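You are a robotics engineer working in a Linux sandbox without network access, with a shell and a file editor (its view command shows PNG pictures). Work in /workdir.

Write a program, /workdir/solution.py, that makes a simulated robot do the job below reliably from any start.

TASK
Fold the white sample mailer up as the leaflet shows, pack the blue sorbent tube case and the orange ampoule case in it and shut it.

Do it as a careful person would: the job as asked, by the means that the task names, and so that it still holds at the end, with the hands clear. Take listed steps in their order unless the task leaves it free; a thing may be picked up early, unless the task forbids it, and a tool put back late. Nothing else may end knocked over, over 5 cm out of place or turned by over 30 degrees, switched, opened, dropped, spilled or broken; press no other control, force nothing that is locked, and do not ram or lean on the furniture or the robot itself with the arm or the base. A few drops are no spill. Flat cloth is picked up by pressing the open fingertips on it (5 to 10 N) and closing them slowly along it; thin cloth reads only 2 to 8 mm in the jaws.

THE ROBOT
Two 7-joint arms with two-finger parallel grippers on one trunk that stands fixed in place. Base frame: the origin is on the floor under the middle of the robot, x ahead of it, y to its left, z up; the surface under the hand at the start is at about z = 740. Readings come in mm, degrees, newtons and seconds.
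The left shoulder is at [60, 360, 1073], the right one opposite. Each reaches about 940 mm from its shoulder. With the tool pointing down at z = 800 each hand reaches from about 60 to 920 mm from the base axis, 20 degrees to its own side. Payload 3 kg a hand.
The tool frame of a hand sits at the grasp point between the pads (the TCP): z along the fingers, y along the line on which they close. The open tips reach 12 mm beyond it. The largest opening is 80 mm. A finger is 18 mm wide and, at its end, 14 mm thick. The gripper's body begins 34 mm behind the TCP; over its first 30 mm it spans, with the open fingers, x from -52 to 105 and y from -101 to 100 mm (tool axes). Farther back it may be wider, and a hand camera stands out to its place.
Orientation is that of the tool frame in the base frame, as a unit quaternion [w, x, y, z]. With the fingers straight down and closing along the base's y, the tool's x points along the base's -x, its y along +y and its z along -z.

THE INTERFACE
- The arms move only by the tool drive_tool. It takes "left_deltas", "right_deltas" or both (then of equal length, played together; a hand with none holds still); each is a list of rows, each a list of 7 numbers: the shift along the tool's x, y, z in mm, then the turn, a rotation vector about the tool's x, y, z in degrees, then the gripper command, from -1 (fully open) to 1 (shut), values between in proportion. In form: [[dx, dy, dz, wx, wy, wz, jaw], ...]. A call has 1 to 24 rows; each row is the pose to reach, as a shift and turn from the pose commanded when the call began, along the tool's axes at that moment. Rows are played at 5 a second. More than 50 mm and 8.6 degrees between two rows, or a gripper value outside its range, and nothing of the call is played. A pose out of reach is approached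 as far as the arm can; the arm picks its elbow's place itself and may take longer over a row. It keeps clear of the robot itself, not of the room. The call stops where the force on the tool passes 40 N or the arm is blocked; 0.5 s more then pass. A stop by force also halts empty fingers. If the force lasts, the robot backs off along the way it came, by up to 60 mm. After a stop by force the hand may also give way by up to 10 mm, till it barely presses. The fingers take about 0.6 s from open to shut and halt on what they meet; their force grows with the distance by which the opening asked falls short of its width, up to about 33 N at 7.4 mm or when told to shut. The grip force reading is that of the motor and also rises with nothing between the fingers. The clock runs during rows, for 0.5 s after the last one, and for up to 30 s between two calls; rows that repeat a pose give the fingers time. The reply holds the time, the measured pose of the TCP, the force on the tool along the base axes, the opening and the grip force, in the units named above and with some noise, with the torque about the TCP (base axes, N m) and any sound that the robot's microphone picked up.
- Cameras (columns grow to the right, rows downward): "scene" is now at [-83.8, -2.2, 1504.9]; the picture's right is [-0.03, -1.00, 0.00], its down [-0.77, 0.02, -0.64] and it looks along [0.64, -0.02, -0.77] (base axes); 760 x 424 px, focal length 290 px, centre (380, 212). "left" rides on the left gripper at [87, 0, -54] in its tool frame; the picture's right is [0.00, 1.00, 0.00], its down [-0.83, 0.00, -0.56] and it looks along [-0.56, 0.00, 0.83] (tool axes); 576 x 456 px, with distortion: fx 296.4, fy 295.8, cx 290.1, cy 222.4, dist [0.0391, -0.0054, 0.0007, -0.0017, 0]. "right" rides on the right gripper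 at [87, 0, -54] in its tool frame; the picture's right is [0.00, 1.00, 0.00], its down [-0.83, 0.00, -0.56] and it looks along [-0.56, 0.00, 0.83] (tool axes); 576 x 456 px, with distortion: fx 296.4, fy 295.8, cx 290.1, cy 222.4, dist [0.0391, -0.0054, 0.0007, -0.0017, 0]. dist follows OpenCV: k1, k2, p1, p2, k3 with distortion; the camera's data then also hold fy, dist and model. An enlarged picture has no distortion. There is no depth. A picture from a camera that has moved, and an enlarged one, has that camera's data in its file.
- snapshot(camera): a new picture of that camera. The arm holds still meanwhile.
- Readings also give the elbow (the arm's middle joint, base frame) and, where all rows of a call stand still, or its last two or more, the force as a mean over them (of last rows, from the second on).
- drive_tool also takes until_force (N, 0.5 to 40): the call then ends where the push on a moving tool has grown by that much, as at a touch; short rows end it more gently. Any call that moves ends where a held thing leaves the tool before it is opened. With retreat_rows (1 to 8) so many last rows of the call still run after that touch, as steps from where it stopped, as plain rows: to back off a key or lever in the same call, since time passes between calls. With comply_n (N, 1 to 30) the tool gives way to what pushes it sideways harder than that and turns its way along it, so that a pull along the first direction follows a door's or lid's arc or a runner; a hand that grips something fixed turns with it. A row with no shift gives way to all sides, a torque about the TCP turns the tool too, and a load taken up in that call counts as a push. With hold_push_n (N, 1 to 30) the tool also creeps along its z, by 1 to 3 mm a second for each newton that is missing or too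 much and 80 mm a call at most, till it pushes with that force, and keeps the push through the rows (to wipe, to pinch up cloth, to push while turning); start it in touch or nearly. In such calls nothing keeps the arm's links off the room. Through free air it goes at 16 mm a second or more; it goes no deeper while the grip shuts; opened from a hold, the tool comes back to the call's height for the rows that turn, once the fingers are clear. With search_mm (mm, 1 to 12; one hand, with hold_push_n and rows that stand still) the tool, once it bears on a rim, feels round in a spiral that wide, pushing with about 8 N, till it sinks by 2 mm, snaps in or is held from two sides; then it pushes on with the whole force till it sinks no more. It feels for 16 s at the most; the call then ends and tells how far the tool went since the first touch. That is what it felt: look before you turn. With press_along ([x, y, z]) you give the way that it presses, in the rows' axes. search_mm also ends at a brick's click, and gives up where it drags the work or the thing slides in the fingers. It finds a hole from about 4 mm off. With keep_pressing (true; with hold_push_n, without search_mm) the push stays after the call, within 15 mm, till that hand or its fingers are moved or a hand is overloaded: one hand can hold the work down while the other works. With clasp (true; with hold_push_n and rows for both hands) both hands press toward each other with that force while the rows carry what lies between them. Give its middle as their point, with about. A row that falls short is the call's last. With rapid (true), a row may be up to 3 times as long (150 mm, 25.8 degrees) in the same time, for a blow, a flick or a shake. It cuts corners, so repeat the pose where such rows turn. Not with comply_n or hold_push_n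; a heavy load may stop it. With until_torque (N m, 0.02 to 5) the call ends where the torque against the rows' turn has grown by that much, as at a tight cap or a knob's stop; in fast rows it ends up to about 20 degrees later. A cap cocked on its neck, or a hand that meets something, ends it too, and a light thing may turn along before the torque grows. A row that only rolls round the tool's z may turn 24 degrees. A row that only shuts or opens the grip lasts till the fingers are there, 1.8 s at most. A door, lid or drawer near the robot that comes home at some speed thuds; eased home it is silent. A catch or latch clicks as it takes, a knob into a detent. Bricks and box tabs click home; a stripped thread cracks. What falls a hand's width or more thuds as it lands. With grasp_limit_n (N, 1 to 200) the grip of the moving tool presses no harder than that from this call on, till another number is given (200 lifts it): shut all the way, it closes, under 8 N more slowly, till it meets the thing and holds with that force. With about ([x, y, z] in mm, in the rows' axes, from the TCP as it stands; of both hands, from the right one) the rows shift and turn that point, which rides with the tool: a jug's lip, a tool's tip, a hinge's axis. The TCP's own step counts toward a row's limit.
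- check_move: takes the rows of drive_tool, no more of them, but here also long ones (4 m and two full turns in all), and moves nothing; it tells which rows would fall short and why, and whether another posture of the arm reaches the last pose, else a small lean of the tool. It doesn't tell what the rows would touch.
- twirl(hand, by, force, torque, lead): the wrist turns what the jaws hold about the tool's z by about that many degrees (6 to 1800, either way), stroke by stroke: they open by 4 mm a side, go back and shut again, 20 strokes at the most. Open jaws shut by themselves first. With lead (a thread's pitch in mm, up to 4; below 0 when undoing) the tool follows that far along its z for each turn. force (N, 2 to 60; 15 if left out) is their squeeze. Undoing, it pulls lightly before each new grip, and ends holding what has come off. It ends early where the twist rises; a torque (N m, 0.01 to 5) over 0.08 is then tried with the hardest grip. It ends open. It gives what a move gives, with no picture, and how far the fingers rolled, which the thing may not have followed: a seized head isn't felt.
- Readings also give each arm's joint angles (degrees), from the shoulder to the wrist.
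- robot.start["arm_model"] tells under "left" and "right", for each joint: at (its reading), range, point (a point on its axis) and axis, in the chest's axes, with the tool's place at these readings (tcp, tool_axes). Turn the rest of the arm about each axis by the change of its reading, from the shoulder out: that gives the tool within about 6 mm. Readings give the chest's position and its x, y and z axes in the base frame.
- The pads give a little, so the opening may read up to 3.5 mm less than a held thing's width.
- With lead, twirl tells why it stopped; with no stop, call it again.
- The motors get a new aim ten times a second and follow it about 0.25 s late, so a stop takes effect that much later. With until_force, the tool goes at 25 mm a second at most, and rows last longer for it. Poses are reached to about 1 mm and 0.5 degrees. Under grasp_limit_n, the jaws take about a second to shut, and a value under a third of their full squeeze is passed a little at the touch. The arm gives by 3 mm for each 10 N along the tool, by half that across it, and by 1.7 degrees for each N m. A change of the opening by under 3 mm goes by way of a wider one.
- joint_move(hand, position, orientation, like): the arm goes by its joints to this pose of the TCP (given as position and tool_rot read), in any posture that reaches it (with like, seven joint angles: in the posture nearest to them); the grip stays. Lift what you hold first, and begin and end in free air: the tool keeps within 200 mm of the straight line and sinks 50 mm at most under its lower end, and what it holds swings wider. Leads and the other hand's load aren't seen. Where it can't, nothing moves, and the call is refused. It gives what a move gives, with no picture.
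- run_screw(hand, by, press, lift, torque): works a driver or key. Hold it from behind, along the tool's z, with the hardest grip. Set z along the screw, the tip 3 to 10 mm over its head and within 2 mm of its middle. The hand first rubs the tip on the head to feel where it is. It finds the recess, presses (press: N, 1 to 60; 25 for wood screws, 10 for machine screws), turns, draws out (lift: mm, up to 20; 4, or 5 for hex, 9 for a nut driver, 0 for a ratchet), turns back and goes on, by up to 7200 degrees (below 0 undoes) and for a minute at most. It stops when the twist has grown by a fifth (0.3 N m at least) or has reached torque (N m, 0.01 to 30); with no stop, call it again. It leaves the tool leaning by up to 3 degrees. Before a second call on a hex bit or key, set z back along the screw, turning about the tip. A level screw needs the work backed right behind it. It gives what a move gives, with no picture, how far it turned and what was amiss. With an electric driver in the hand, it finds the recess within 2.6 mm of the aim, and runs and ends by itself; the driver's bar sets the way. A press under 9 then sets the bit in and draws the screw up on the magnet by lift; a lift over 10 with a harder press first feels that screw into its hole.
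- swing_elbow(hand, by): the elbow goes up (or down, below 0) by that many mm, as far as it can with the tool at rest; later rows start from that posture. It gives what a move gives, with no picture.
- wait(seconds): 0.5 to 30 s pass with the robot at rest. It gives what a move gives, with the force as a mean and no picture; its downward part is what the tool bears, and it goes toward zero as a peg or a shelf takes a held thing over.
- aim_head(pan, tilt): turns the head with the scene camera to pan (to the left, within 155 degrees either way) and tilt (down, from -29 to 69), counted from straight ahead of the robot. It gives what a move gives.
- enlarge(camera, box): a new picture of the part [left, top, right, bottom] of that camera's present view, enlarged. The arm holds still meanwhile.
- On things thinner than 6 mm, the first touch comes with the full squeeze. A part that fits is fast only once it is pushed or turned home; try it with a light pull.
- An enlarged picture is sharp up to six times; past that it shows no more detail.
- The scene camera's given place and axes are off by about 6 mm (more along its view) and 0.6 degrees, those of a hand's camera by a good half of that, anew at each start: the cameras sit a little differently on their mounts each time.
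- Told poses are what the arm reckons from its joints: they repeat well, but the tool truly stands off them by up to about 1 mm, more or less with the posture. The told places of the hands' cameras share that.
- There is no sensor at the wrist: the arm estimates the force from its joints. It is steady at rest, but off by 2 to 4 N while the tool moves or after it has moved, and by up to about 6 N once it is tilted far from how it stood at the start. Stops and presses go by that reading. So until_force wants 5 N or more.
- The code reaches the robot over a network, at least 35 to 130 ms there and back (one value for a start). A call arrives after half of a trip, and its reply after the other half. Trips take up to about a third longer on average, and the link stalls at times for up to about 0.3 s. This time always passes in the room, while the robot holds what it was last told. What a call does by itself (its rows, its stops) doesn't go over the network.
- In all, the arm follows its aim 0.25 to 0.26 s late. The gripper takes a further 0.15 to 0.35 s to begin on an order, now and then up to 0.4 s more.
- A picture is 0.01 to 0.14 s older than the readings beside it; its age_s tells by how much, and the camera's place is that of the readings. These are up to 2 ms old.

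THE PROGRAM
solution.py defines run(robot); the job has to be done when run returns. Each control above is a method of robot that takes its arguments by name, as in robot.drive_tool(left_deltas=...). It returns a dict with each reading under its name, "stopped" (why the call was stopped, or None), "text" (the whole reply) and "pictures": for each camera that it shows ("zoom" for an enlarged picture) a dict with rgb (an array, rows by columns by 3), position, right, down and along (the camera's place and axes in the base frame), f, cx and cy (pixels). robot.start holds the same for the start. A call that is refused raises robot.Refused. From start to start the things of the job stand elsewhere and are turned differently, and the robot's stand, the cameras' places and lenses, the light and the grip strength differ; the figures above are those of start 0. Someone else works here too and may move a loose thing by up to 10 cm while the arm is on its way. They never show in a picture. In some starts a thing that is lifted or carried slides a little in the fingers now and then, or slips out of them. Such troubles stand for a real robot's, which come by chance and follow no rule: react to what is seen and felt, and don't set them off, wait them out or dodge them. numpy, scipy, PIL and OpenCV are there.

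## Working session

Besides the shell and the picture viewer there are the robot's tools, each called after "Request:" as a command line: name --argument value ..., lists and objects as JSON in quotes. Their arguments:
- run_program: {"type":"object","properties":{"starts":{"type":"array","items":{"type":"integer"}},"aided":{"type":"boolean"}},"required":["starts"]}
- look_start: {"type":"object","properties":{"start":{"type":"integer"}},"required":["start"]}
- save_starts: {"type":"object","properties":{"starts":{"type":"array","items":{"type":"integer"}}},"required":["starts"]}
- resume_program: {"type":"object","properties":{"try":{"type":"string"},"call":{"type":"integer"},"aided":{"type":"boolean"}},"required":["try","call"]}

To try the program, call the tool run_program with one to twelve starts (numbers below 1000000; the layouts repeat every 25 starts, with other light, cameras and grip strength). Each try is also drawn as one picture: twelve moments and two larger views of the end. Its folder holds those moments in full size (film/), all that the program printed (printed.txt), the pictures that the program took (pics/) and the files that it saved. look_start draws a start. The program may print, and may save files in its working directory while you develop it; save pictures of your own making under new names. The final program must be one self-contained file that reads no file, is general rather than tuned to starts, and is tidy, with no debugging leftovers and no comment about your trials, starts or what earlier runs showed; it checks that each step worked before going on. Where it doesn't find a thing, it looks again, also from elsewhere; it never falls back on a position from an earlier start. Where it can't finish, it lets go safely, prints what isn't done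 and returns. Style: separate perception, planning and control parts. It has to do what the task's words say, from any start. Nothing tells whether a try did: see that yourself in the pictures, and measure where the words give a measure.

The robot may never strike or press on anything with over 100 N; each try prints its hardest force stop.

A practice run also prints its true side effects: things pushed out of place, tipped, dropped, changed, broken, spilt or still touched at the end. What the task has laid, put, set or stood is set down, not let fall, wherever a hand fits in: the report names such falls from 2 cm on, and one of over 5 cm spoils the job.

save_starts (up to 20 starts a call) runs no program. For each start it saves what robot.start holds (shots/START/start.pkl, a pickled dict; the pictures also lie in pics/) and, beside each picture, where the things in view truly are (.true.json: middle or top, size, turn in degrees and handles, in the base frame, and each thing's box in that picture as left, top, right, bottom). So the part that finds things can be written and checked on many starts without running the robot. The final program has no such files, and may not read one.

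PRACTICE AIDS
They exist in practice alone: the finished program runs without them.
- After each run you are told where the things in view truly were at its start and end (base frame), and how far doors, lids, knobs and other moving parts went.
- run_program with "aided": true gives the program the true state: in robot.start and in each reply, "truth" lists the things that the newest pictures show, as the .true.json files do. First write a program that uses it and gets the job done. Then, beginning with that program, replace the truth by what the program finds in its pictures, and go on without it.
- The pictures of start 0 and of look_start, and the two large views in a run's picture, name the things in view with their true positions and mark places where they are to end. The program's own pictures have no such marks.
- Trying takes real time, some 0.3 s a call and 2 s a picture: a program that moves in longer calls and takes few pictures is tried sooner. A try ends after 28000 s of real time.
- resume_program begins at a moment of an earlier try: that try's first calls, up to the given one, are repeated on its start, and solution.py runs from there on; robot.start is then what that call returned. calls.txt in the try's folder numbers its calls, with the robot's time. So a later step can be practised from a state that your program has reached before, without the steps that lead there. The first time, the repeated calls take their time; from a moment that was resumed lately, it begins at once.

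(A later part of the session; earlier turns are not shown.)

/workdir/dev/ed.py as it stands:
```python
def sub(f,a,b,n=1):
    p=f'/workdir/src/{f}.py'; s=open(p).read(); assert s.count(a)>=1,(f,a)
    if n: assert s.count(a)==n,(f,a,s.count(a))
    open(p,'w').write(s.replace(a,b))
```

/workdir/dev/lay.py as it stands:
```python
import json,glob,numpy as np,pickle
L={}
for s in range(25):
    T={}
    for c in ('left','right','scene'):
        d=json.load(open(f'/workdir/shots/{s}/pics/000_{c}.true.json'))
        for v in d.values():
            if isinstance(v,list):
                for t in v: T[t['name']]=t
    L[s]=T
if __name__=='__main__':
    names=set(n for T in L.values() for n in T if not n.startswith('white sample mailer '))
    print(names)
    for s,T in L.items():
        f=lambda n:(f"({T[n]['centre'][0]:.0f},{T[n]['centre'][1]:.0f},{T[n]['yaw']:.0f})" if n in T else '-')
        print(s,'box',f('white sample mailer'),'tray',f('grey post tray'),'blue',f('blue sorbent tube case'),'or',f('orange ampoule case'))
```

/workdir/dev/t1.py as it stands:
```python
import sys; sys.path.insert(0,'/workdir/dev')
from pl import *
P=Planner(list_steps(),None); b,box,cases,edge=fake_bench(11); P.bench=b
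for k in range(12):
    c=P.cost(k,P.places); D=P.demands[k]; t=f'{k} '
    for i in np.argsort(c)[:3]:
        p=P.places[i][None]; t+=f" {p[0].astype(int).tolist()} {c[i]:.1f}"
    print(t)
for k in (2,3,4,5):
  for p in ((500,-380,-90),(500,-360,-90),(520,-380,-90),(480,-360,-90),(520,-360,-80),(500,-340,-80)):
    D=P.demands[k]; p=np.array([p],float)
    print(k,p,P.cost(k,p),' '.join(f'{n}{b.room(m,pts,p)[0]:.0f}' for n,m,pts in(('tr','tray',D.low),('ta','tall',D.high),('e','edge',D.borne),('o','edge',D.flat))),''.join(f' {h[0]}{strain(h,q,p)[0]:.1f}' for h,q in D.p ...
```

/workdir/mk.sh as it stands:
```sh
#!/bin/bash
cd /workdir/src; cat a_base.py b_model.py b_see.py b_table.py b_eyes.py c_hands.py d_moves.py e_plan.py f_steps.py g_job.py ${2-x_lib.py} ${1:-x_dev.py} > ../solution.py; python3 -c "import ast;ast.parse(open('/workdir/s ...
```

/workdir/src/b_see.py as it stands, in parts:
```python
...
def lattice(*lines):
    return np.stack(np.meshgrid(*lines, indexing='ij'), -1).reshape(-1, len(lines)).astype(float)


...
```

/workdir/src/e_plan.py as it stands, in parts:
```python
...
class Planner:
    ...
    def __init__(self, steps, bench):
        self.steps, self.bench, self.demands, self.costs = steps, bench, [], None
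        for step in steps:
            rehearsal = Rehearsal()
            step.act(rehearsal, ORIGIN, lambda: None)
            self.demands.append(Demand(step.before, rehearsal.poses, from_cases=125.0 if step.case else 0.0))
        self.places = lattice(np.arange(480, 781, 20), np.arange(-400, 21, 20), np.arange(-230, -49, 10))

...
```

```bash
cd /workdir && cat src/b_see.py src/b_table.py src/b_eyes.py src/x_lib.py src/x_dev.py src/x_res.py
```

```text
# ---------------------------------------------------------------- perception

def sample(image, pixels):
    return ndimage.map_coordinates(image, np.moveaxis(pixels[..., ::-1], -1, 0), order=1)


def lattice(*lines):
    return np.stack(np.meshgrid(*lines, indexing='ij'), -1).reshape(-1, len(lines)).astype(float)


class Camera:
    """What is learnt about a camera: how it sits on its mount (mm, degrees) and how it shows card and table."""

    def __init__(self):
        self.offset, self.card, self.table = np.zeros(6), None, None

    def learn_colours(self, colours):
        colours = colours[colours.min(1) > 0]
        hue = np.log(colours[:, 2] / colours[:, 0])
        bright = colours[:, 0] >= np.percentile(colours[:, 0], 88)
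        self.card = np.median(colours[bright], 0)
        self.table = np.median(colours[hue > np.median(hue[bright]) + 0.15], 0)


class Picture:
    """An undistorted picture, and the rays from its camera."""

    def __init__(self, picture, camera):
        self.picture, self.camera = picture, camera
        self.rgb = cv2.GaussianBlur(np.asarray(picture['rgb'], np.float32), (0, 0), 0.9) + 4.0

    def stance(self, offset=None):
        offset = self.camera.offset if offset is None else offset
        axes = np.array([self.picture[name] for name in ('right', 'down', 'along')], float).T
        return self.picture['position'] + axes @ offset[:3], axes @ turn(offset[3:], 1.0)

    def pixels(self, points, offset=None):
        eye, axes = self.stance(offset)
        seen = (points - eye) @ axes
        return seen[..., :2] / np.maximum(seen[..., 2:], 1.0) * self.picture['f'] + (self.picture['cx'], self.picture['cy'])

    def ground(self, pixels, height):
        eye, axes = self.stance()
        rays = np.c_[(pixels - vec(self.picture['cx'], self.picture['cy'])) / self.picture['f'], np.ones(len(pixels))] @ axes.T
        return eye + rays * ((height - eye[2]) / rays[:, 2:])

    def region(self, *solids):
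        """The part of the picture that some convex solids take up."""
        mask = np.zeros(self.rgb.shape[:2], np.uint8)
        for corners in solids:
            cv2.fillConvexPoly(mask, cv2.convexHull(np.int32(self.pixels(corners) * 16)), 1, shift=4)
        return np.float32(mask)

    def patches(self, colour, purity=0.5):
        """The convex outlines of the blue or orange patches; a higher purity tells orange from brown cut edges."""
        red, green, blue = np.moveaxis(self.rgb, -1, 0)
        if colour == 'blue':
            mask = (blue > 1.25 * red) & (blue + red - 2 * green > 0.13 * blue + 6)
        else:
            mask = (red > (1 + purity) * blue) & (red > (1 + 0.45 * purity) * green)
        mask = cv2.morphologyEx(np.uint8(mask), cv2.MORPH_CLOSE, np.ones((5, 5), np.uint8))
        hulls = [cv2.convexHull(outline) for outline in cv2.findContours(mask, cv2.RETR_EXTERNAL, cv2.CHAIN_APPROX_SIMPLE)[0]]
        return [hull[:, 0] for hull in sorted(hulls, key=cv2.contourArea, reverse=True) if cv2.contourArea(hull) > 40]


class View(Picture):
    """A picture of the mailer, sorted into table and card by its hue."""

    def __init__(self, picture, camera):
        super().__init__(picture, camera)
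        if camera.card is None:
            spots = self.pixels(lattice(range(480, 900, 6), range(-450, 50, 6), [TABLE]))
            camera.learn_colours(np.stack([sample(self.rgb[..., k], spots) for k in range(3)], -1))
        red, _, blue = np.moveaxis(self.rgb / camera.card, -1, 0)
        table_red, _, table_blue = camera.table / camera.card
        self.hue = np.log(blue / red) / np.log(table_blue / table_red)
        self.tint = (blue - red) / (table_blue - table_red)
        self.table = np.float32((self.hue > 0.5) & (self.hue < 1.9) & (blue > 0.35 * table_blue) & (red < 1.7 * table_red))
        self.card = np.float32((np.abs(self.hue) < 0.5) & (red > 0.22))
        self.bare = np.maximum(self.table, (self.hue > 0.25) & (self.hue < 1.0) & (blue > 0.9 * table_blue))

    def cover(self, shape, box):
        return self.region(*[box.world(np.vstack([corners + face * shape.normal[name] for face in (-CARD / 2, CARD / 2)]))
                             for name, corners in shape.corners.items()])

    def outline(self, shape, box, steady=True):
        """Points on the mailer's silhouette, with their outward normals in the picture."""
        chosen = shape.steady | (not steady)
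        rim, thick = shape.rim[chosen], shape.rim_normal[chosen] * CARD / 2
        at, cover = self.pixels(box.world(rim)), self.cover(shape, box)
        along = self.pixels(box.world(rim + np.cross(shape.rim_outward[chosen], thick))) - at
        across = unit(along[:, ::-1] * (1, -1))
        thick = thick * np.sign(np.sum((self.pixels(box.world(rim + thick)) - at) * across, 1, keepdims=True))
        points, normals = np.vstack([rim + thick, rim - thick]), np.vstack([across, -across])
        at = self.pixels(box.world(points))
        free = sum(sample(cover, at + normals * step) for step in (2.5, 5, 8)) < 0.3
        free &= sample(cover, at - normals * 4) > 0.9
        return points[free], normals[free]

    def edges(self, shape, box, span):
        """Where the steady ones are met as a step from card to table, at most `span` pixels from where expected."""
        points, normals = self.outline(shape, box)
        at, steps = self.pixels(box.world(points)), np.arange(-span, span + 0.1, 0.5)

        def profile(image, ahead):
            return sample(image, at[:, None] + normals[:, None] * (steps + ahead)[:, None])
        rise = np.maximum(np.maximum(profile(self.tint, 1), 0) - np.maximum(profile(self.tint, -1), 0), 0)
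        rise *= (profile(self.hue, -3.5) < 0.5) & (profile(self.table, 4) > 0.5)
        weight = rise ** 2 * (np.abs(steps - steps[rise.argmax(1), None]) <= 1.5)
        found = rise.max(1) > 0.2
        shift = (weight @ steps)[found] / weight.sum(1)[found]
        return points[found], normals[found], at[found] + normals[found] * shift[:, None]

    def holes(self, shape, box, depth):
        """The share of the steady outline that has bare table `depth` pixels inside it."""
        points, normals = self.outline(shape, box)
        return np.sum(sample(self.table, self.pixels(box.world(points)) - depth * normals) > 0.5) / max(1, len(points))

    def agreement(self, shape, box):
        """The share of the steady outline that is seen in place, and that of holes."""
        return len(self.edges(shape, box, 1.0)[0]) / max(1, len(self.outline(shape, box)[0])), self.holes(shape, box, 4)

    def change(self, before, after, box, spots):
        """Of the table's spots that only one of two shapes hides, the share that speaks for the second."""
        pixels = self.pixels(spots)
        old, new = self.cover(before, box), self.cover(after, box)
        telling = sample(ndimage.minimum_filter(np.abs(new - old), 7), pixels) > 0.9
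        right = (sample(self.bare, pixels) > 0.5) != (sample(new, pixels) > 0.5)
        return right[telling].mean() if telling.sum() > 20 else 1.0


def search_mailer(view, shape, guess, shift, swing):
    """The place within `shift` mm and `swing` degrees of a guess at which card and table match the picture best."""
    rim, normals = view.outline(shape, guess, steady=False)
    eye, axes = view.stance()
    outward = unit(normals @ axes[:, :2].T) @ guess.R
    points = np.vstack([rim[::3] + outward[::3] * depth for depth in (-20, -6, 6, 14)])
    weights = np.repeat([1, 1, -1, -1], len(rim[::3]))
    image = cv2.GaussianBlur(view.card - view.table, (0, 0), 2.0)
    for step, angle in ((12.0, 5.0), (4.0, 1.5), (1.0, 0.5)):
        line = np.arange(-np.ceil(shift / step), np.ceil(shift / step) + 1) * step
        places, best = guess.o + lattice(line, line, [0.0]), []
        for yaw in guess.yaw + np.arange(-np.ceil(swing / angle), np.ceil(swing / angle) + 1) * angle:
            scores = sample(image, view.pixels(places[:, None] + points @ turn(Z, yaw).T)) @ weights
            best.append((scores.max(), *places[scores.argmax(), :2], yaw))
        guess, shift, swing = Frame(*max(best)[1:]), step, angle
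    return guess


def fit_mailer(view, shape, box):
    """Draws a near guess onto the edges in the picture."""
    for span in (6.0, 3.0, 2.0):
        points, normals, met = view.edges(shape, box, span)

        def misses(change):
            return np.r_[np.sum((view.pixels(box.moved(*change[:2], 0, change[2]).world(points)) - met) * normals, 1),
                         change * (0.2, 0.2, 0.4)]
        change = least_squares(misses, np.zeros(3), loss='cauchy', f_scale=0.7).x
        box = box.moved(*change[:2], 0, change[2])
    return box


def match_mailer(view, shape, guess, shift, swing):
    """A fit from the guess, unless one from a search round it is clearly better; with its agreement."""
    near, far = [(place, *view.agreement(shape, place)) for place in (
        fit_mailer(view, shape, guess), fit_mailer(view, shape, search_mailer(view, shape, guess, shift, swing)))]
    return far if far[1] - 5 * far[2] > near[1] - 5 * near[2] + 0.04 else near


def fit_cameras(views, guess):
    """Finds where the flat blank lies, and how the scene camera (first view) and the hand's sit on their mounts."""
    flat, spread = Shape(), np.r_[6.0, 6.0, 14.0, [0.6] * 3, 3.5, 3.5, 7.0, [0.35] * 3]
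    places = [fit_mailer(view, flat, search_mailer(view, flat, guess, 36, 6)) for view in views]
    state = np.r_[places[-1].place(), np.zeros(12)]
    for span in (5.0, 4.0, 2.5):
        matches = [view.edges(flat, place, span) for view, place in zip(views, places)]

        def misses(state):
            place, offsets = Frame(*state[:3]), [state[3:9]] + [state[9:]] * (len(views) - 1)
            return np.concatenate([np.sum((view.pixels(place.world(points), offset) - met) * normals, 1)
                                   for view, (points, normals, met), offset in zip(views, matches, offsets)]
                                  + [state[3:] / spread])
        state = least_squares(misses, state, loss='soft_l1', f_scale=1.0).x
        places, views[0].camera.offset, views[1].camera.offset = [Frame(*state[:3])] * len(views), state[3:9], state[9:]
    return places[0]


def fit_case(picture, colour):
    """A case's place. Its outline cast on the planes of its foot and of its top overlaps in its footprint."""
    for outline in picture.patches(colour) + picture.patches(colour, purity=0.85):
        foot, top = (np.float32(picture.ground(outline, TRAY + height)[:, :2]) for height in (0.0, CASE_HEIGHT))
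        area, footprint = cv2.intersectConvexConvex(foot, top)
        if area > 0:
            middle, (length, width), yaw = cv2.minAreaRect(footprint)
            if np.abs(vec(max(length, width), min(length, width)) - CASES[colour]).max() < 8 and area > 0.8 * length * width:
                return Frame(*middle, yaw + 90 * (width > length), TRAY)
    return None


class Bench:
    """A map of the table: how far each spot is from the cases, the tray and taller things, and inside the edge."""
    CELL, CORNER = 5.0, vec(150, -950)

    def __init__(self):
        x, y = np.mgrid[:220, :330] * self.CELL + self.CORNER[:, None, None]
        self.spots = np.stack([x, y, np.full_like(x, TABLE)], -1)
        self.things, self.low = np.zeros((2, *x.shape), bool)
        self.top, self.maps = None, {}

    def update(self, view, shape, box, cases):
        pixels = view.pixels(self.spots)
        bare = ndimage.binary_opening(sample(view.bare, pixels) > 0.5, iterations=2)
        covered = sample(ndimage.maximum_filter(view.cover(shape, box), 11), pixels) > 0.5
        if self.top is None:
            self.top = self._table_top(bare)
        self.things = np.where(covered, self.things, ~bare & ndimage.binary_erosion(self.top, iterations=8))
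        self.measure(cases)

    @staticmethod
    def _table_top(bare):
        rows, columns = bare[bare.sum(1) > 80], bare[:, bare.sum(0) > 30]
        front, right, left = (int(np.median(part.argmax(1))) for part in (columns.T, rows, rows[:, ::-1]))
        top = np.zeros_like(bare)
        top[front:, right:top.shape[1] - left] = True
        return top

    def measure(self, cases):
        things = ndimage.binary_opening(self.things, iterations=2)
        nearest = np.full(things.shape, 1000.0)
        for case in cases:
            nearest = np.minimum(nearest, np.linalg.norm(self.spots - case.o, axis=-1))
        self.low |= nearest < 125
        self.maps = {'case': nearest, 'tray': self._depth(~(things & self.low)) - 8.0,
                     'tall': self._depth(~(things & ~self.low)), 'edge': self._depth(self.top) - 15.0}

    def _depth(self, region):
        region = region.copy()
        region[0, 0] = False
        return self.CELL * (ndimage.distance_transform_edt(region) - ndimage.distance_transform_edt(~region))

    def free_spots(self):
        return self.spots[self.top & ~ndimage.binary_dilation(self.things, iterations=2)]

    def room(self, kind, points, places):
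        """The least room that points of the mailer's frame have, for each of its places (x, y, yaw)."""
        turned = np.exp(1j * np.radians(places[..., 2:])) * (points[:, 0] + 1j * points[:, 1])
        cells = [np.clip(np.rint((places[..., k, None] + part - self.CORNER[k]) / self.CELL), 0, size - 1).astype(int)
                 for k, (part, size) in enumerate(zip((turned.real, turned.imag), self.top.shape))]
        return self.maps[kind][cells[0], cells[1]].min(-1)


class Eyes:
    """Takes the pictures and reads the places of the things from them."""

    def __init__(self, robot, hands):
        self.robot, self.hands = robot, hands
        self.cameras, self.whole, self.holes = {}, None, 0.0

    def enlarge(self, camera, box=(0, 0, 576, 456), kind=View):
        return kind(self.robot.enlarge(camera=camera, box=[int(side) for side in box])['pictures']['zoom'], self.cameras[camera])

    def zoom(self, points, margin=0.0):
        pixels = self.whole.pixels(np.vstack([points + corner for corner in lattice([-margin, margin], [-margin, margin], [0])]))
        last = np.array(self.whole.rgb.shape[1::-1]) - 1
        return self.enlarge('scene', [*np.clip(pixels.min(0), 0, last - 20), *np.clip(pixels.max(0) + 1, 20, last)])

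    def overview(self):
        return self.zoom(lattice([280, 1100], [-680, 420], [TABLE]))

    def close_up(self, box, *shapes, margin=40.0):
        return self.zoom(box.world(np.vstack([shape.rim for shape in shapes])), margin)

    def find_blank(self):
        """Finds the flat blank, if need be with the head turned otherwise, and learns about the cameras from it."""
        for pan, tilt in ((-8, 48), (-14, 44), (-2, 52), (-8, 48)):
            self.cameras = {name: Camera() for name in ('scene', *HANDS)}
            self.robot.aim_head(pan=pan, tilt=tilt)
            self.whole = Picture(self.robot.snapshot(camera='scene')['pictures']['scene'], self.cameras['scene'])
            with suppress(Trouble):
                return self.calibrate(search_mailer(self.overview(), Shape(), Frame(620, -200, 0), 260, 180))
        raise Trouble('the flat mailer was not found')

    def calibrate(self, box):
        """Compares the scene camera's view of the blank with three from the right hand."""
        flat, views = Shape(), []
        box = self.mailer(flat, box)
        for heading in (150, 235, 320):
            above = box.world((0, 50, 250)) + 60 * vec(cosd(heading), sind(heading), 0)
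            self.hands.travel('right', Pose(above, attitude(heading, -12), 80), 950)
            self.hands.wait(0.5)
            views.append(self.enlarge('right'))
        self.hands.rest()
        views.insert(0, self.close_up(box, flat))
        moved = np.linalg.norm(match_mailer(views[0], flat, box, 36, 6)[0].o - box.o)
        found = fit_cameras(views, box)
        if moved > 4.0 or min(view.agreement(flat, found)[0] for view in views) < 0.45:
            raise Trouble('the views of the blank do not agree')
        return found

    def mailer(self, shape, box):
        """The mailer's place, with the hands out of the way; looked for farther off if it is not where expected.

        A flap left half folded spoils a part of the outline; the rest then has to agree well."""
        matches = []
        for shift, swing in ((16, 6), (130, 35), (260, 180)):
            found, seen, holes = match_mailer(self.close_up(box, shape, margin=shift + 24), shape, box, shift, swing)
            if shift > 16:
                found, seen, holes = match_mailer(self.close_up(found, shape), shape, found, 16, 6)
            if seen > 0.2 and holes < 0.06:
                self.holes = holes
                return found
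            matches.append((found, seen, holes))
        found, seen, self.holes = max(matches, key=lambda match: match[1] - match[2])
        if seen - self.holes < 0.2:
            raise Trouble('the mailer is not seen in the shape that it should have')
        return found

    def glance(self, shape, box):
        """Makes sure, with a hand over the mailer, that it still lies where it did."""
        if self.close_up(box, shape).holes(shape, box, 8) > self.holes + 0.11:
            raise Trouble('the mailer is not where it was')

    def case(self, colour, view):
        """A case on the table, from its patch in an overview, or else from the left hand's camera."""
        for outline in view.patches(colour):
            spots = view.ground(outline, TRAY)
            label = np.average(view.card, weights=view.region(spots) + 1e-9)
            if 40 < np.ptp(spots, axis=0).max() < 170 and label > 0.08:
                found = fit_case(self.zoom(spots, 60), colour)
                if found:
                    return found
        for x, y in ((600, 180), (740, 150), (600, -20)):
            self.hands.travel('left', Pose((x, y, 1000), attitude(120, -20), 80), 1000)
            found = self.case_below(colour)
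            if found:
                self.hands.rest()
                return found
        raise Trouble(f'the {colour} case was not found')

    def case_below(self, colour):
        return fit_case(self.enlarge('left', kind=Picture), colour)

    def packed(self, colour, box):
        """Whether a case is seen to lie in the box."""
        view = self.zoom(box.world(lattice([-90, 90], [-54, 54], [0, 60])), 20)
        for outline in view.patches(colour, purity=0.85):
            top = box.local(view.ground(outline, TABLE + level(colour) + CASE_HEIGHT))[:, :2]
            middle, (length, width) = (top.min(0) + top.max(0)) / 2, np.ptp(top, axis=0)
            if (np.abs(middle) < (48, 36)).all() and length > 50 and width > 15:
                return True
        return False

    def shut(self, shape, box):
        """Whether the front wall's dark cut edge shows, with the lid's bright top right behind it."""
        def light(v, heights):
            spots = lattice(np.r_[-70:-24:3, 25:71:3], [v], heights)
            return np.median(sample(view.rgb[..., 2], view.pixels(box.world(spots))).reshape(-1, len(heights)).min(1))
        view = self.close_up(box, shape)
        wall, edge, top = light(-55, [45]), light(-54, np.arange(54, 67, 0.5)), light(-43, [62])
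        return edge < 0.7 * wall and top > 1.1 * wall
import pickle,time
np.set_printoptions(precision=1, suppress=True, linewidth=200)
SH={'front wall':'front','back wall':'back','lid':'lid','tuck flap':'tuck'}
for _h in HANDS: SH.update({f'{_h} {a}':f'{_h} {b}' for a,b in(('front ear','front ear'),('back ear','back ear'),('outer wall','outer'),('wall top','top'),('inner wall','inner'),('lid wing','wing'))})
short=lambda n:n[0].upper() if ' ' not in n else ''.join(w[0] for w in n.split())
def truth_frame(T,box):
    m=T.get('white sample mailer'); yaws=[m['yaw']] if m else []; P=[(0,0,*m['centre'][:2])] if m else []; y0=yaws[0] if m else box.yaw
    for k,a,p in(('front wall',180,(0,-54)),('back wall',0,(0,54)),('right outer wall',90,(93.2,0)),('left outer wall',-90,(-93.2,0)),('right wall top',90,(152.3,0)),('left wall top',-90,(-152.3,0)),('right inner wall',90,(159.2,0)),('left inner wall',-90,(-159.2,0)),('lid',0,(0,113)),('tuck flap',0,(0,217.7))):
        if k in T:
            yaws.append(wrap(np.degrees(np.arctan2(T[k]['axis'][1],T[k]['axis'][0]))+a,y0))
            if T[k]['pivot'][2]<744: P.append((*p,*T[k]['pivot'][:2]))
    if not P: return None
    P=np.array(P); f=lambda x:np.r_[(Frame(*x).world(np.c_[P[:,:2],P[:,0]*0])[:,:2]-P[:,2:]).ravel(),3*(x[2]-np.mean(yaws))]
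    return Frame(*least_squares(f,[*P[0,2:],y0]).x)
class Spy:
    def __init__(s,robot): s.r=robot; s.start=robot.start; s.n=0; s.log=[]; s.Refused=robot.Refused; s.t=0; s.T={}; s.known={}; s.tag=''; s.fmax=0; s.shots=[]; s.lines=[]; SPY[:]=[s]
    def say(s,t,loud=False):
        s.lines.append(f'[{s.n}] {t}')
        if loud: print(s.lines[-1])
    def __getattr__(s,name):
        def call(**kw):
            r=getattr(s.r,name)(**kw); s.n+=1; s.t=r.get('t',s.t)
            if name in('drive_tool','wait','joint_move'):
                s.log.append({k:v for k,v in r.items() if k not in('truth','pictures')}|{'n':s.n,'tag':s.tag})
                s.fmax=max(s.fmax,*[np.linalg.norm(r[h+'_force']) for h in HANDS])
                for l in r['text'].split('\n'):
                    if l and not l.startswith(('t:','left_','right_','chest','head','left joints allow','right joints allow','stops so')): s.say('> '+l[:110],False)
            if name in('enlarge','snapshot'):
                s.T={t['name'].replace('white sample mailer ',''):t for t in (r.get('truth') or [])}
                s.known.update({v:s.T[k]['now'] for k,v in SH.items() if k in s.T})
                s.shots.append(dict(n=s.n,tag=s.tag,camera=kw['camera'],truth=s.T,known=dict(s.known),reply=s.log[-1] if s.log else None,pic={k:v for k,v in list(r['pictures'].values())[0].items() if k!='rgb'}))
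            return r
        return call
class DevEyes(Eyes):
    def log(s,kind,shape,box,found):
        R=s.robot; T=truth_frame(R.T,found) if R.T else None
        R.shots[-1].update(angles=shape.angles,guess=box.place(),found=found.place(),true=(T or found).place(),offset=s.cameras['scene'].offset.copy())
        m=np.r_[box.local(found.o)[:2],wrap(found.yaw-box.yaw)]; e=np.r_[T.local(found.o)[:2],wrap(found.yaw-T.yaw)] if T else np.zeros(3)
        R.say(f"{kind} moved {m} err {e} agree {np.round(LAST[1:],2).tolist()}",s.cameras['scene'].offset.any() and np.abs(e*(1,1,2)).max()>3.5)
        return found
    def mailer(s,shape,box): return s.log('mailer',shape,box,super().mailer(shape,box))
    def glance(s,shape,box):
        try: super().glance(shape,box)
        finally: LAST[1:]=0,0; s.log('glance',shape,box,box)
    def calibrate(s,box):
        try: return s.log('cal',Shape(),box,super().calibrate(box))
        except Trouble as e: s.robot.say(f'cal: {e}',True); raise
    def cs(s,kind,colour,f):
        t=[v for k,v in s.robot.T.items() if k.startswith(colour)]
        if f is None: s.robot.say(f'{kind} {colour} none',True)
        elif t: T=Frame(*t[0]['centre'][:2],t[0]['yaw']); s.robot.say(f'{kind} {colour} {f.place()} err {T.local(f.o)[:2]} {wrap(2*(f.yaw-T.yaw))/2:.1f}')
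        return f
    def case(s,colour,view): return s.cs('case',colour,super().case(colour,view))
    def case_below(s,colour,*a): return s.cs('below',colour,super().case_below(colour,*a))
LAST=[0,0,0]; _mm=match_mailer; _sm=shift_mailer; _ch=View.change; SPY=[]
def match_mailer(*a): LAST[:]=_mm(*a); SPY[0].say(f'match {a[3]} {np.round(LAST[1:],2).tolist()}') if LAST[2]>0.06 or LAST[1]<0.2 else 0; return tuple(LAST)
def shift_mailer(h,box,look,grip,end): SPY[0].say(f'shift {grip.hand} {box.place().round()} {end.place().round()}'); return _sm(h,box,look,grip,end)
def _change(s,*a):
    c=_ch(s,*a); SPY[0].say(f'change {c:.2f}',c<0.7); return 1.0 if SHADOW else c
View.change=_change; SHADOW=False
class DevJob(Job):
    def attempt(s):
        R=s.eyes.robot; R.tag=s.step.name; step=s.step; super().attempt(); ok=s.failures==0; K=R.known; seen=[SH.get(t) for t in R.T]
        good=all(abs(K.get(k,0)-v)<16 for k,v in step.result.items() if k in seen)
        R.say(f't={R.t:.0f} {step.name} {"ok" if ok else "no"} {"" if good else "BAD"} F{R.fmax:.0f} '+' '.join(f'{short(k)}={v:.0f}' for k,v in K.items() if k in seen and(abs(v-step.before.angles.get(k,0))>2 or k in step.result)),(ok and not good) or step.name=='lid'); R.fmax=0
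        return ok
def run(robot):
    R=Spy(robot); H=Hands(R); t=time.time()
    try: J=DevJob(H,DevEyes(R,H)); J.run()
    except Trouble as e: print('TROUBLE',e)
    finally: pickle.dump(dict(log=R.log,shots=R.shots),open('log.pkl','wb')); open('notes.txt','w').write('\n'.join(R.lines)+'\n')
    print('real',round(time.time()-t))
PRE=None; LASTSTEP=99
def resume(robot,done,box,offset,cams):
    R=Spy(robot); H=Hands(R); E=DevEyes(R,H); J=DevJob(H,E); J.done=done; J.box=Frame(*box)
    for h in HANDS: H.at[h]=REST[h]
    E.cameras={name:Camera() for name in('scene',*HANDS)}; E.cameras['scene'].offset=np.array(offset); E.cameras['scene'].card,E.cameras['scene'].table=np.array(cams)
    E.whole=Picture(R.snapshot(camera='scene')['pictures']['scene'],E.cameras['scene'])
    try:
        if PRE: PRE(J,H,E)
        while J.done<min(len(J.steps),LASTSTEP+1):
            if J.failures==4: raise Trouble('failed')
            J.attempt()
    except Trouble as e: print('TROUBLE',e)
    finally: pickle.dump(dict(log=R.log,shots=R.shots),open('log.pkl','wb')); open('notes.txt','w').write('\n'.join(R.lines)+'\n')
```

```bash
cd /workdir && python3 dev/pl.py 2>&1 | cut -c1-330; python3 dev/t1.py
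```

```text
0.294055700302124
0 edge 350 [ 546. -134.  -93.] |0r>(620,-180,-190) c0 s0 |2l>(600,-180,-90) c0 s0
1 edge 405 [ 599. -113.  -38.] |0r>(620,-180,-190) c0 s0 |2l>(600,-180,-90) c0 s0
2 edge 510 [ 743. -148.  135.] |0r>(720,-80,180) c0 s0 |2l>(600,-180,270) c0 s0
3 edge 360 [ 459. -218.  -77.] |0r>(620,-180,-190) c0 s0 |2l>(600,-180,-90) c0 s0
4 edge 400 [ 624. -329.  -76.] |0r>(620,-180,-190) c0 s0 |2l>(600,-220,-125) c0 s0 |2l>(580,-200,-90) c0 s0
5 edge 415 [ 583. -155. -101.] |0r>(611,-217,-130) c0 s0 |0r>(640,-160,-190) c0 s0 |2l>(600,-180,-90) c0 s0
6 edge 460 [ 611. -169.  -94.] |0r>(645,-256,-117) c4 s0 |0r>(660,-140,-180) c0 s0 |2l>(580,-220,-90) c0 s0
7 edge 510 [ 647. -219. -127.] |0r>(700,-120,-180) c0 s0 [1:4 e0 l1] |2r>(710,-220,-135) c0 s0 |2r>(600,-200,-90) c0 s0
8 edge 370 [ 468. -181.  -79.] |0r>(544,-240,-134) c0 s0 |0r>(620,-180,-190) c0 s0 |2l>(610,-240,-140) c0 s0 |2r>(600,-240,-90) c0 s0 |9l>(580,-140,-90) c0 s0
9 edge 470 [ 589. -195. -106.] |0r>(700,-235,-187) c0 s0 |0r>(680,-140,-180) c0 s0 |2r>(600,-240,-90) c0 s0 |9l>(580,-140,-90) c0 s0
10 edge 420 [ 654. -156.  167.] [1:1  r1] |2l>(600,-180,270) c0 s0
11 edge 425 [ 608. -311. -167.] |0r>(580,-300,-180) c0 s0 |1r>(640,-200,-170) c0 s0 |2r>(562,-434,-89) c0 s0 |2r>(520,-360,-80) c0 s0 |3r>(564,-474,-82) c0 s0 |3r>(660,-300,-100) c0 s0 |5r>(810,-270,-105) c0 s0 |5r>(780,0,-80) c0 s0 |6l>(810,-160,-85) c0 s0 |6l>(645,-270,-87) c0 s0 |6l>(600,-260,-90) c0 s0 |9l>(520,-260,-90) c0 
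12 edge 350 [ 565. -275.  -46.] |0r>(620,-180,-190) c0 s0 |2r>(620,-240,-90) c0 s0 |6l>(600,-160,-90) c0 s0
13 edge 410 [ 537. -208. -105.] |0r>(620,-180,-190) c0 s0 |2l>(600,-180,-90) c0 s0
14 edge 360 [ 552. -309. -110.] |0r>(620,-180,-190) c0 s0 |2l>(580,-220,-90) c0 s0
15 edge 410 [ 525. -219.  -87.] |0r>(620,-180,-190) c0 s0 |2l>(580,-220,-90) c0 s0
16 edge 360 [ 607. -187.  161.] |0r>(620,-180,170) c0 s0 |2r>(600,-260,270) c0 s0 |7l>(600,-160,270) c0 s0
17 edge 460 [765. -27.  90.] |0r>(784,-128,84) c0 s0 |0r>(660,-140,180) c0 s0 |2l>(600,-180,270) c0 s0
18 edge 400 [ 619. -254.  -34.] |0r>(620,-180,-190) c0 s0 |2l>(600,-180,-90) c0 s0
19 edge 450 [ 693. -111.  126.] |0r>(663,-227,180) c0 s0 |0r>(660,-140,169) c0 s0 |2l>(600,-180,270) c0 s0
20 edge 415 [ 624. -288. -122.] |0r>(640,-180,-190) c0 s0 |2l>(570,-260,-125) c0 s0 |2l>(560,-220,-90) c0 s0
21 edge 405 [ 697. -268.  148.] |0r>(620,-180,170) c0 s0 |2l>(580,-200,270) c0 s0
22 edge 355 [ 621. -141. -175.] |0r>(620,-180,-190) c0 s0 |2l>(580,-240,-125) c0 s0 |2r>(600,-240,-90) c0 s0 |9l>(580,-160,-90) c0 s0
23 edge 365 [501. -98. -86.] |0r>(620,-180,-190) c0 s0 |2l>(600,-180,-90) c0 s0
24 edge 420 [ 602. -186.  -57.] |0r>(591,-203,-108) c0 s0 |0r>(640,-160,-190) c0 s0 |2l>(600,-200,-90) c0 s0
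35.70819664001465
0  [580, -300, -180] 2.0 [600, -300, -170] 2.2 [560, -300, -180] 2.7
1  [640, -200, -170] 2.0 [620, -220, -180] 2.8 [620, -220, -170] 4.4
2  [520, -360, -80] 2.0 [500, -380, -90] 2.6 [780, -60, -90] 3.2
3  [660, -300, -100] 1.0 [640, -320, -100] 1.0 [680, -280, -100] 1.0
4  [660, -300, -100] 1.0 [640, -320, -100] 1.0 [680, -280, -100] 1.0
5  [780, 0, -80] 4.0 [780, -20, -80] 4.1 [780, 20, -90] 4.2
6  [600, -260, -90] 0.1 [600, -280, -90] 0.3 [580, -280, -90] 0.3
7  [600, -260, -90] 0.1 [620, -260, -90] 0.2 [580, -260, -90] 0.2
8  [600, -260, -90] 0.1 [620, -260, -90] 0.2 [580, -260, -90] 0.2
9  [520, -260, -90] 1.0 [540, -260, -100] 1.2 [540, -260, -90] 1.2
10  [520, -260, -90] 1.0 [540, -260, -100] 1.2 [540, -260, -90] 1.2
11  [580, -260, -90] 0.7 [560, -260, -90] 0.7 [600, -260, -90] 0.8
2 [[ 500. -380.  -90.]] [2.6] tr26 ta345 e10 o10  l0.3 r0.0
2 [[ 500. -360.  -90.]] [3.3] tr10 ta345 e10 o10  l0.0 r0.0
2 [[ 520. -380.  -90.]] [4.7] tr22 ta325 e30 o30  l3.0 r0.0
2 [[ 480. -360.  -90.]] [11.8] tr24 ta365 e-10 o-10  l0.0 r0.0
2 [[ 520. -360.  -80.]] [2.] tr20 ta355 e15 o0  l0.3 r0.0
2 [[ 500. -340.  -80.]] [7.7] tr19 ta375 e-5 o-25  l0.4 r0.0
3 [[ 500. -380.  -90.]] [2.3] tr26 ta333 e10 o10  l0.0 r0.0
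3 [[ 500. -360.  -90.]] [3.3] tr10 ta345 e10 o10  l0.0 r0.0
3 [[ 520. -380.  -90.]] [1.7] tr22 ta325 e30 o30  l0.0 r0.0
3 [[ 480. -360.  -90.]] [11.8] tr24 ta335 e-10 o-10  l0.0 r0.0
3 [[ 520. -360.  -80.]] [1.7] tr20 ta290 e15 o0  l0.0 r0.0
3 [[ 500. -340.  -80.]] [7.4] tr19 ta310 e-5 o-25  l0.0 r0.0
4 [[ 500. -380.  -90.]] [2.4] tr26 ta317 e10 o10  l0.0 r0.0
4 [[ 500. -360.  -90.]] [3.3] tr10 ta330 e10 o10  l0.0 r0.0
4 [[ 520. -380.  -90.]] [1.7] tr22 ta333 e30 o30  l0.0 r0.0
4 [[ 480. -360.  -90.]] [11.9] tr24 ta315 e-10 o-10  l0.0 r0.0
4 [[ 520. -360.  -80.]] [1000.] tr20 ta300 e15 o0  l0.0 r0.0
4 [[ 500. -340.  -80.]] [1000.] tr19 ta320 e-5 o-25  l0.0 r0.0
5 [[ 500. -380.  -90.]] [19.1] tr26 ta385 e10 o10  l16.7 r0.0
5 [[ 500. -360.  -90.]] [5.9] tr10 ta385 e10 o10  l2.7 r0.0
5 [[ 520. -380.  -90.]] [39.3] tr22 ta365 e30 o30  l37.5 r0.0
5 [[ 480. -360.  -90.]] [12.2] tr24 ta405 e-10 o-10  l0.3 r0.0
5 [[ 520. -360.  -80.]] [1000.] tr20 ta375 e15 o0  l6.2 r0.0
5 [[ 500. -340.  -80.]] [1000.] tr19 ta395 e-5 o-25  l1.0 r0.0
```

```bash
cd /workdir && cat > /tmp/e1.py <<'E'
exec(open('/workdir/dev/ed.py').read())
sub('e_plan','lattice(np.arange(480, 781, 20), np.arange(-400, 21, 20), np.arange(-230, -49, 10))','lattice(np.arange(480, 741, 20), np.arange(-400, -59, 20), np.arange(-230, -49, 10))')
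E
python3 /tmp/e1.py; python3 dev/pl.py 11 2 7; python3 dev/t1.py | head -12; python3 - <<'E'
import sys; sys.path.insert(0,'/workdir/dev')
from lay import L
for k,v in L[11].items(): print(k, v.get('centre'), v.get('yaw'), v.get('size'))
E
```

```text
0.19766545295715332
11 edge 425 [ 608. -311. -167.] |0r>(580,-300,-180) c0 s0 |1r>(640,-200,-170) c0 s0 |2r>(562,-434,-89) c0 s0 |2r>(520,-360,-80) c0 s0 |3r>(564,-474,-82) c0 s0 |3r>(660,-300,-100) c0 s0 |5r>(636,-444,-106) c0 s0 |5r>(500,-360,-90) c2 s0 [5:4 tr10 l3] |6l>(600,-260,-90) c0 s0 |9l>(520,-260,-90) c0 s0
2 edge 510 [ 743. -148.  135.] |0r>(720,-80,180) c0 s0 |2l>(600,-180,270) c0 s0
7 edge 510 [ 647. -219. -127.] |0r>(700,-120,-180) c0 s0 [1:4 e0 l1] |2r>(710,-220,-135) c0 s0 |2r>(600,-200,-90) c0 s0
2.9587013721466064
0  [580, -300, -180] 2.0 [600, -300, -170] 2.2 [560, -300, -180] 2.7
1  [640, -200, -170] 2.0 [620, -220, -180] 2.8 [620, -220, -170] 4.4
2  [520, -360, -80] 2.0 [500, -380, -90] 2.6 [500, -360, -90] 3.3
3  [660, -300, -100] 1.0 [640, -320, -100] 1.0 [680, -280, -100] 1.0
4  [660, -300, -100] 1.0 [640, -320, -100] 1.0 [680, -280, -100] 1.0
5  [500, -360, -90] 5.9 [500, -340, -90] 9.9 [740, -60, -100] 11.1
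6  [600, -260, -90] 0.1 [600, -280, -90] 0.3 [580, -280, -90] 0.3
7  [600, -260, -90] 0.1 [620, -260, -90] 0.2 [580, -260, -90] 0.2
8  [600, -260, -90] 0.1 [620, -260, -90] 0.2 [580, -260, -90] 0.2
9  [520, -260, -90] 1.0 [540, -260, -100] 1.2 [540, -260, -90] 1.2
10  [520, -260, -90] 1.0 [540, -260, -100] 1.2 [540, -260, -90] 1.2
11  [580, -260, -90] 0.7 [560, -260, -90] 0.7 [600, -260, -90] 0.8
white sample mailer [608.0, -311.0, 741.0] -167.0 [186.0, 108.0, 3.0]
blue sorbent tube case [604.0, 18.0, 752.0] -43.0 [112.0, 46.0, 16.0]
white sample mailer inside None -167.0 [142.0, 81.0]
orange ampoule case [546.0, -43.0, 752.0] -43.0 [90.0, 44.0, 16.0]
white sample mailer right inner wall [425.0, -354.0, 741.0] None None
white sample mailer right wall top [456.0, -347.0, 741.0] None None
white sample mailer right outer wall [488.0, -339.0, 741.0] None None
white sample mailer right front ear [479.0, -257.0, 741.0] None None
white sample mailer right back ear [517.0, -417.0, 741.0] None None
grey post tray [575.0, -12.0, 744.0] -43.0 [150.0, 190.0, 9.0]
white sample mailer front wall [589.0, -230.0, 741.0] None None
white sample mailer right lid wing [546.0, -496.0, 741.0] None None
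white sample mailer back wall [627.0, -392.0, 741.0] None None
white sample mailer lid [646.0, -472.0, 741.0] None None
white sample mailer left front ear [700.0, -205.0, 741.0] None None
white sample mailer left outer wall [728.0, -282.0, 741.0] None None
```

```bash
cd /workdir && ls runs | tail -30; ls runs/054_start61 runs/054_start61/film; cat runs/054_start61/notes.txt | cut -c1-170 | head -90
```

```text
050_start18
050_start2
050_start31
050_start63
050_start7
051_start50
051_start51
051_start52
051_start53
051_start54
051_start55
051_start57
051_start58
052_start57
053_start57
054_start56
054_start59
054_start61
054_start62
054_start64
054_start66
054_start67
054_start69
054_start70
054_start71
054_start72
054_start83
055_start66
056_start66
057_start66
runs/054_start61:
calls.txt
film
film.png
log.pkl
notes.txt
pics
printed.txt
solution.py

runs/054_start61/film:
00_0s.png
01_21s.png
02_57s.png
03_81s.png
04_122s.png
05_157s.png
06_233s.png
07_298s.png
08_434s.png
09_542s.png
10_710s.png
11_749s.png
[8] mailer moved [-11.7   2.7  -0.7] err [-30.2  15.4  -0.1] agree [0.39, 0.01]
[19] cal moved [ 18.7 -13.4  -0.5] err [ 0.3 -0.3  0.2] agree [0.38, 0.01]
[20] mailer moved [-0. -0. -0.] err [ 0.3 -0.4  0.1] agree [0.91, 0.01]
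[22] case blue [602.3  16.7 137. ] err [-0.4 -2.1] -0.0
[23] case orange [544.9 -44.5 136.9] err [ 0.2 -1.8] -0.1
[23] shift right [ 608. -310. -167.] [ 580. -300. -180.]
[26] glance moved [0. 0. 0.] err [ 0.4 -0.3  0.2] agree [0, 0]
[30] > right hand out of reach, approached as far as the arm can: row 5 (row 5: joint 6 at its end (1 is at the shoul
[39] mailer moved [-6.   0.5  2. ] err [ 0.2 -0.5  0.2] agree [0.88, 0.01]
[42] glance moved [0. 0. 0.] err [ 0.3 -0.5  0.1] agree [0, 0]
[45] glance moved [0. 0. 0.] err [ 0.3 -0.6  0.1] agree [0, 0]
[46] > left hand out of reach, approached as far as the arm can: row 17 (row 17: the arm would meet the other arm; sh
[54] t=96 front wall no BAD F28 F=0
[55] mailer moved [ 0.   2.2 -0. ] err [ 0.5 -0.2  0.1] agree [0.87, 0.01]
[58] glance moved [0. 0. 0.] err [ 0.5 -0.3  0.1] agree [0, 0]
[61] glance moved [0. 0. 0.] err [ 0.5 -0.3  0.1] agree [0, 0]
[62] > left hand out of reach, approached as far as the arm can: row 17 (row 17: the arm would meet the other arm; sh
[65] > left hand out of reach, approached as far as the arm can: row 5 (row 5: the arm would meet the other arm; shor
[66] > left hand out of reach, approached as far as the arm can: row 1 (row 1: the arm would meet the other arm; shor
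[67] > left hand out of reach, approached as far as the arm can: row 2 (row 2: the arm would meet the other arm; shor
[68] > left hand out of reach, approached as far as the arm can: row 1 (row 1: the arm would meet the other arm; shor
[69] > left hand out of reach, approached as far as the arm can: row 1 (row 1: the arm would meet the other arm; shor
[70] > left hand out of reach, approached as far as the arm can: row 2 (row 2: the arm would meet the other arm; shor
[71] > left hand out of reach, approached as far as the arm can: row 1 (row 1: the arm would meet the other arm; shor
[72] > left hand out of reach, approached as far as the arm can: row 1 (row 1: the arm would meet the other arm; shor
[73] > left hand out of reach, approached as far as the arm can: row 1 (row 1: the arm would meet the other arm; shor
[74] > left hand out of reach, approached as far as the arm can: row 1 (row 1: the arm would meet the other arm; shor
[76] > left hand out of reach, approached as far as the arm can: row 4 (row 4: the arm would meet the other arm; shor
[83] t=141 front wall no BAD F27 F=0
[84] mailer moved [-0.2  1.3  0. ] err [ 0.3 -0.1  0.1] agree [0.88, 0.01]
[87] glance moved [0. 0. 0.] err [ 0.3 -0.   0.1] agree [0, 0]
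[90] glance moved [0. 0. 0.] err [ 0.4 -0.   0.1] agree [0, 0]
[91] > left hand out of reach, approached as far as the arm can: row 17 (row 17: the arm would meet the other arm; sh
[92] > left hand out of reach, approached as far as the arm can: row 1 (row 1: the arm would meet the other arm; shor
[100] t=172 front wall no BAD F28 F=0
[101] mailer moved [-0.1  1.7  0. ] err [ 0.6 -0.3  0.1] agree [0.88, 0.01]
[104] glance moved [0. 0. 0.] err [ 0.5 -0.3  0.1] agree [0, 0]
[107] glance moved [0. 0. 0.] err [ 0.5 -0.3  0.1] agree [0, 0]
[115] > left hand out of reach, approached as far as the arm can: row 17 (row 17: the arm would meet the other arm; sh
[130] mailer moved [-1.6  2.2 -0.2] err [ 0.4 -0.2  0.1] agree [0.61, 0.0]
[131] change 1.00
[131] t=236 front wall ok  F29 F=83
[132] mailer moved [-0.1  0.1  0. ] err [ 0.3 -0.2  0.1] agree [0.62, 0.0]
[133] shift right [ 588. -308. -178.] [ 620. -200. -170.]
[135] glance moved [0. 0. 0.] err [ 0.3 -0.2  0.1] agree [0, 0]
[143] mailer moved [ 1.   1.1 -0.3] err [0.9 0.2 0.1] agree [0.72, 0.0]
[146] glance moved [0. 0. 0.] err [0.9 0.1 0.1] agree [0, 0]
[149] glance moved [0. 0. 0.] err [ 0.8 -0.3  0. ] agree [0, 0]
[175] mailer moved [-1.2  0.1  0.3] err [ 0.5 -0.4  0.2] agree [0.55, 0.0]
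[176] change 0.89
[176] t=349 back wall ok  F21 B=90 rbe=-19
[177] mailer moved [0. 0. 0.] err [ 0.5 -0.3  0.2] agree [0.62, 0.0]
[178] shift right [ 620. -201. -170.] [ 512. -446. -104.]
[180] glance moved [0. 0. 0.] err [ 0.5 -0.1  0.1] agree [0, 0]
[191] mailer moved [-0.  -0.1 -0.4] err [-0.6  0.   0. ] agree [0.62, 0.01]
[192] shift right [ 512. -446. -104.] [ 500. -340.  -80.]
[194] glance moved [0. 0. 0.] err [-0.5 -0.   0. ] agree [0, 0]
[202] mailer moved [ 0.8 -0.1 -0.4] err [-0.1  0.3  0. ] agree [0.72, 0.0]
[205] glance moved [0. 0. 0.] err [-0.1  0.3  0. ] agree [0, 0]
[209] glance moved [0. 0. 0.] err [-0.6 -0.6  0.5] agree [0, 0]
[246] mailer moved [ 0.8  1.  -0.3] err [0.1 0.1 0.2] agree [0.74, 0.0]
[247] change 1.00
[247] t=509 left ears ok  F10 B=78 rbe=-19 lfe=88
[248] mailer moved [-0.1 -0.   0. ] err [-0.1  0.1  0.2] agree [0.76, 0.0]
[251] glance moved [0. 0. 0.] err [0.1 0.2 0.1] agree [0, 0]
[255] glance moved [0. 0. 0.] err [0.2 0.3 0.1] agree [0, 0]
[288] mailer moved [-0.6  0.2 -0.1] err [-0.2  0.2 -0.1] agree [0.84, 0.0]
[289] change 1.00
[289] t=602 right ears ok  F5 B=79 rfe=86 rbe=83
[290] mailer moved [ 0.   0.1 -0. ] err [-0.2  0.2 -0.1] agree [0.84, 0.0]
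[293] glance moved [0. 0. 0.] err [-0.3  0.3  0.1] agree [0, 0]
[297] glance moved [0. 0. 0.] err [-0.3  0.3 -0.1] agree [0, 0]
[315] > heard: click, click
[325] mailer moved [-0.6  0.4 -0. ] err [-0.2 -0.2  0.1] agree [1.0, 0.0]
[326] change 1.00
[326] t=668 right side wall ok  F24 F=88 B=86 ro=90 rt=90 ri=89
[327] mailer moved [-0.  0.  0.] err [-0.2 -0.2  0.1] agree [1.0, 0.0]
[330] glance moved [0. 0. 0.] err [-0.2 -0.2  0.1] agree [0, 0]
[334] glance moved [0. 0. 0.] err [-1.8 -0.4  0.6] agree [0, 0]
[346] > left hand out of reach, approached as far as the arm can: row 5 (row 5: joint 6 at its end (1 is at the should
[347] > left hand out of reach, approached as far as the arm can: row 1 (row 1: joint 5, 6 at its end (1 is at the sho
[352] > left hand out of reach, approached as far as the arm can: row 2 (row 2: joint 5, 6 at its end (1 is at the sho
[354] > left hand out of reach, approached as far as the arm can: row 1 (row 1: joint 5, 6 at its end (1 is at the sho
[355] > left hand out of reach, approached as far as the arm can: row 1 (row 1: joint 5, 6 at its end (1 is at the sho
[356] > left hand out of reach, approached as far as the arm can: row 1 (row 1: joint 5, 6 at its end (1 is at the sho
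[358] t=734 left side wall no BAD F9 F=88 B=86 lbe=81 lo=0
[359] match 16 [0.65, 0.29]
[360] match 130 [0.67, 0.26]
[361] match 16 [0.64, 0.28]
[362] match 260 [0.69, 0.25]
```

```bash
cd /workdir && ./mk.sh && rm -rf src_058 && cp -r src src_058 && wc solution.py
```

```text
 1583  8837 76693 solution.py
```

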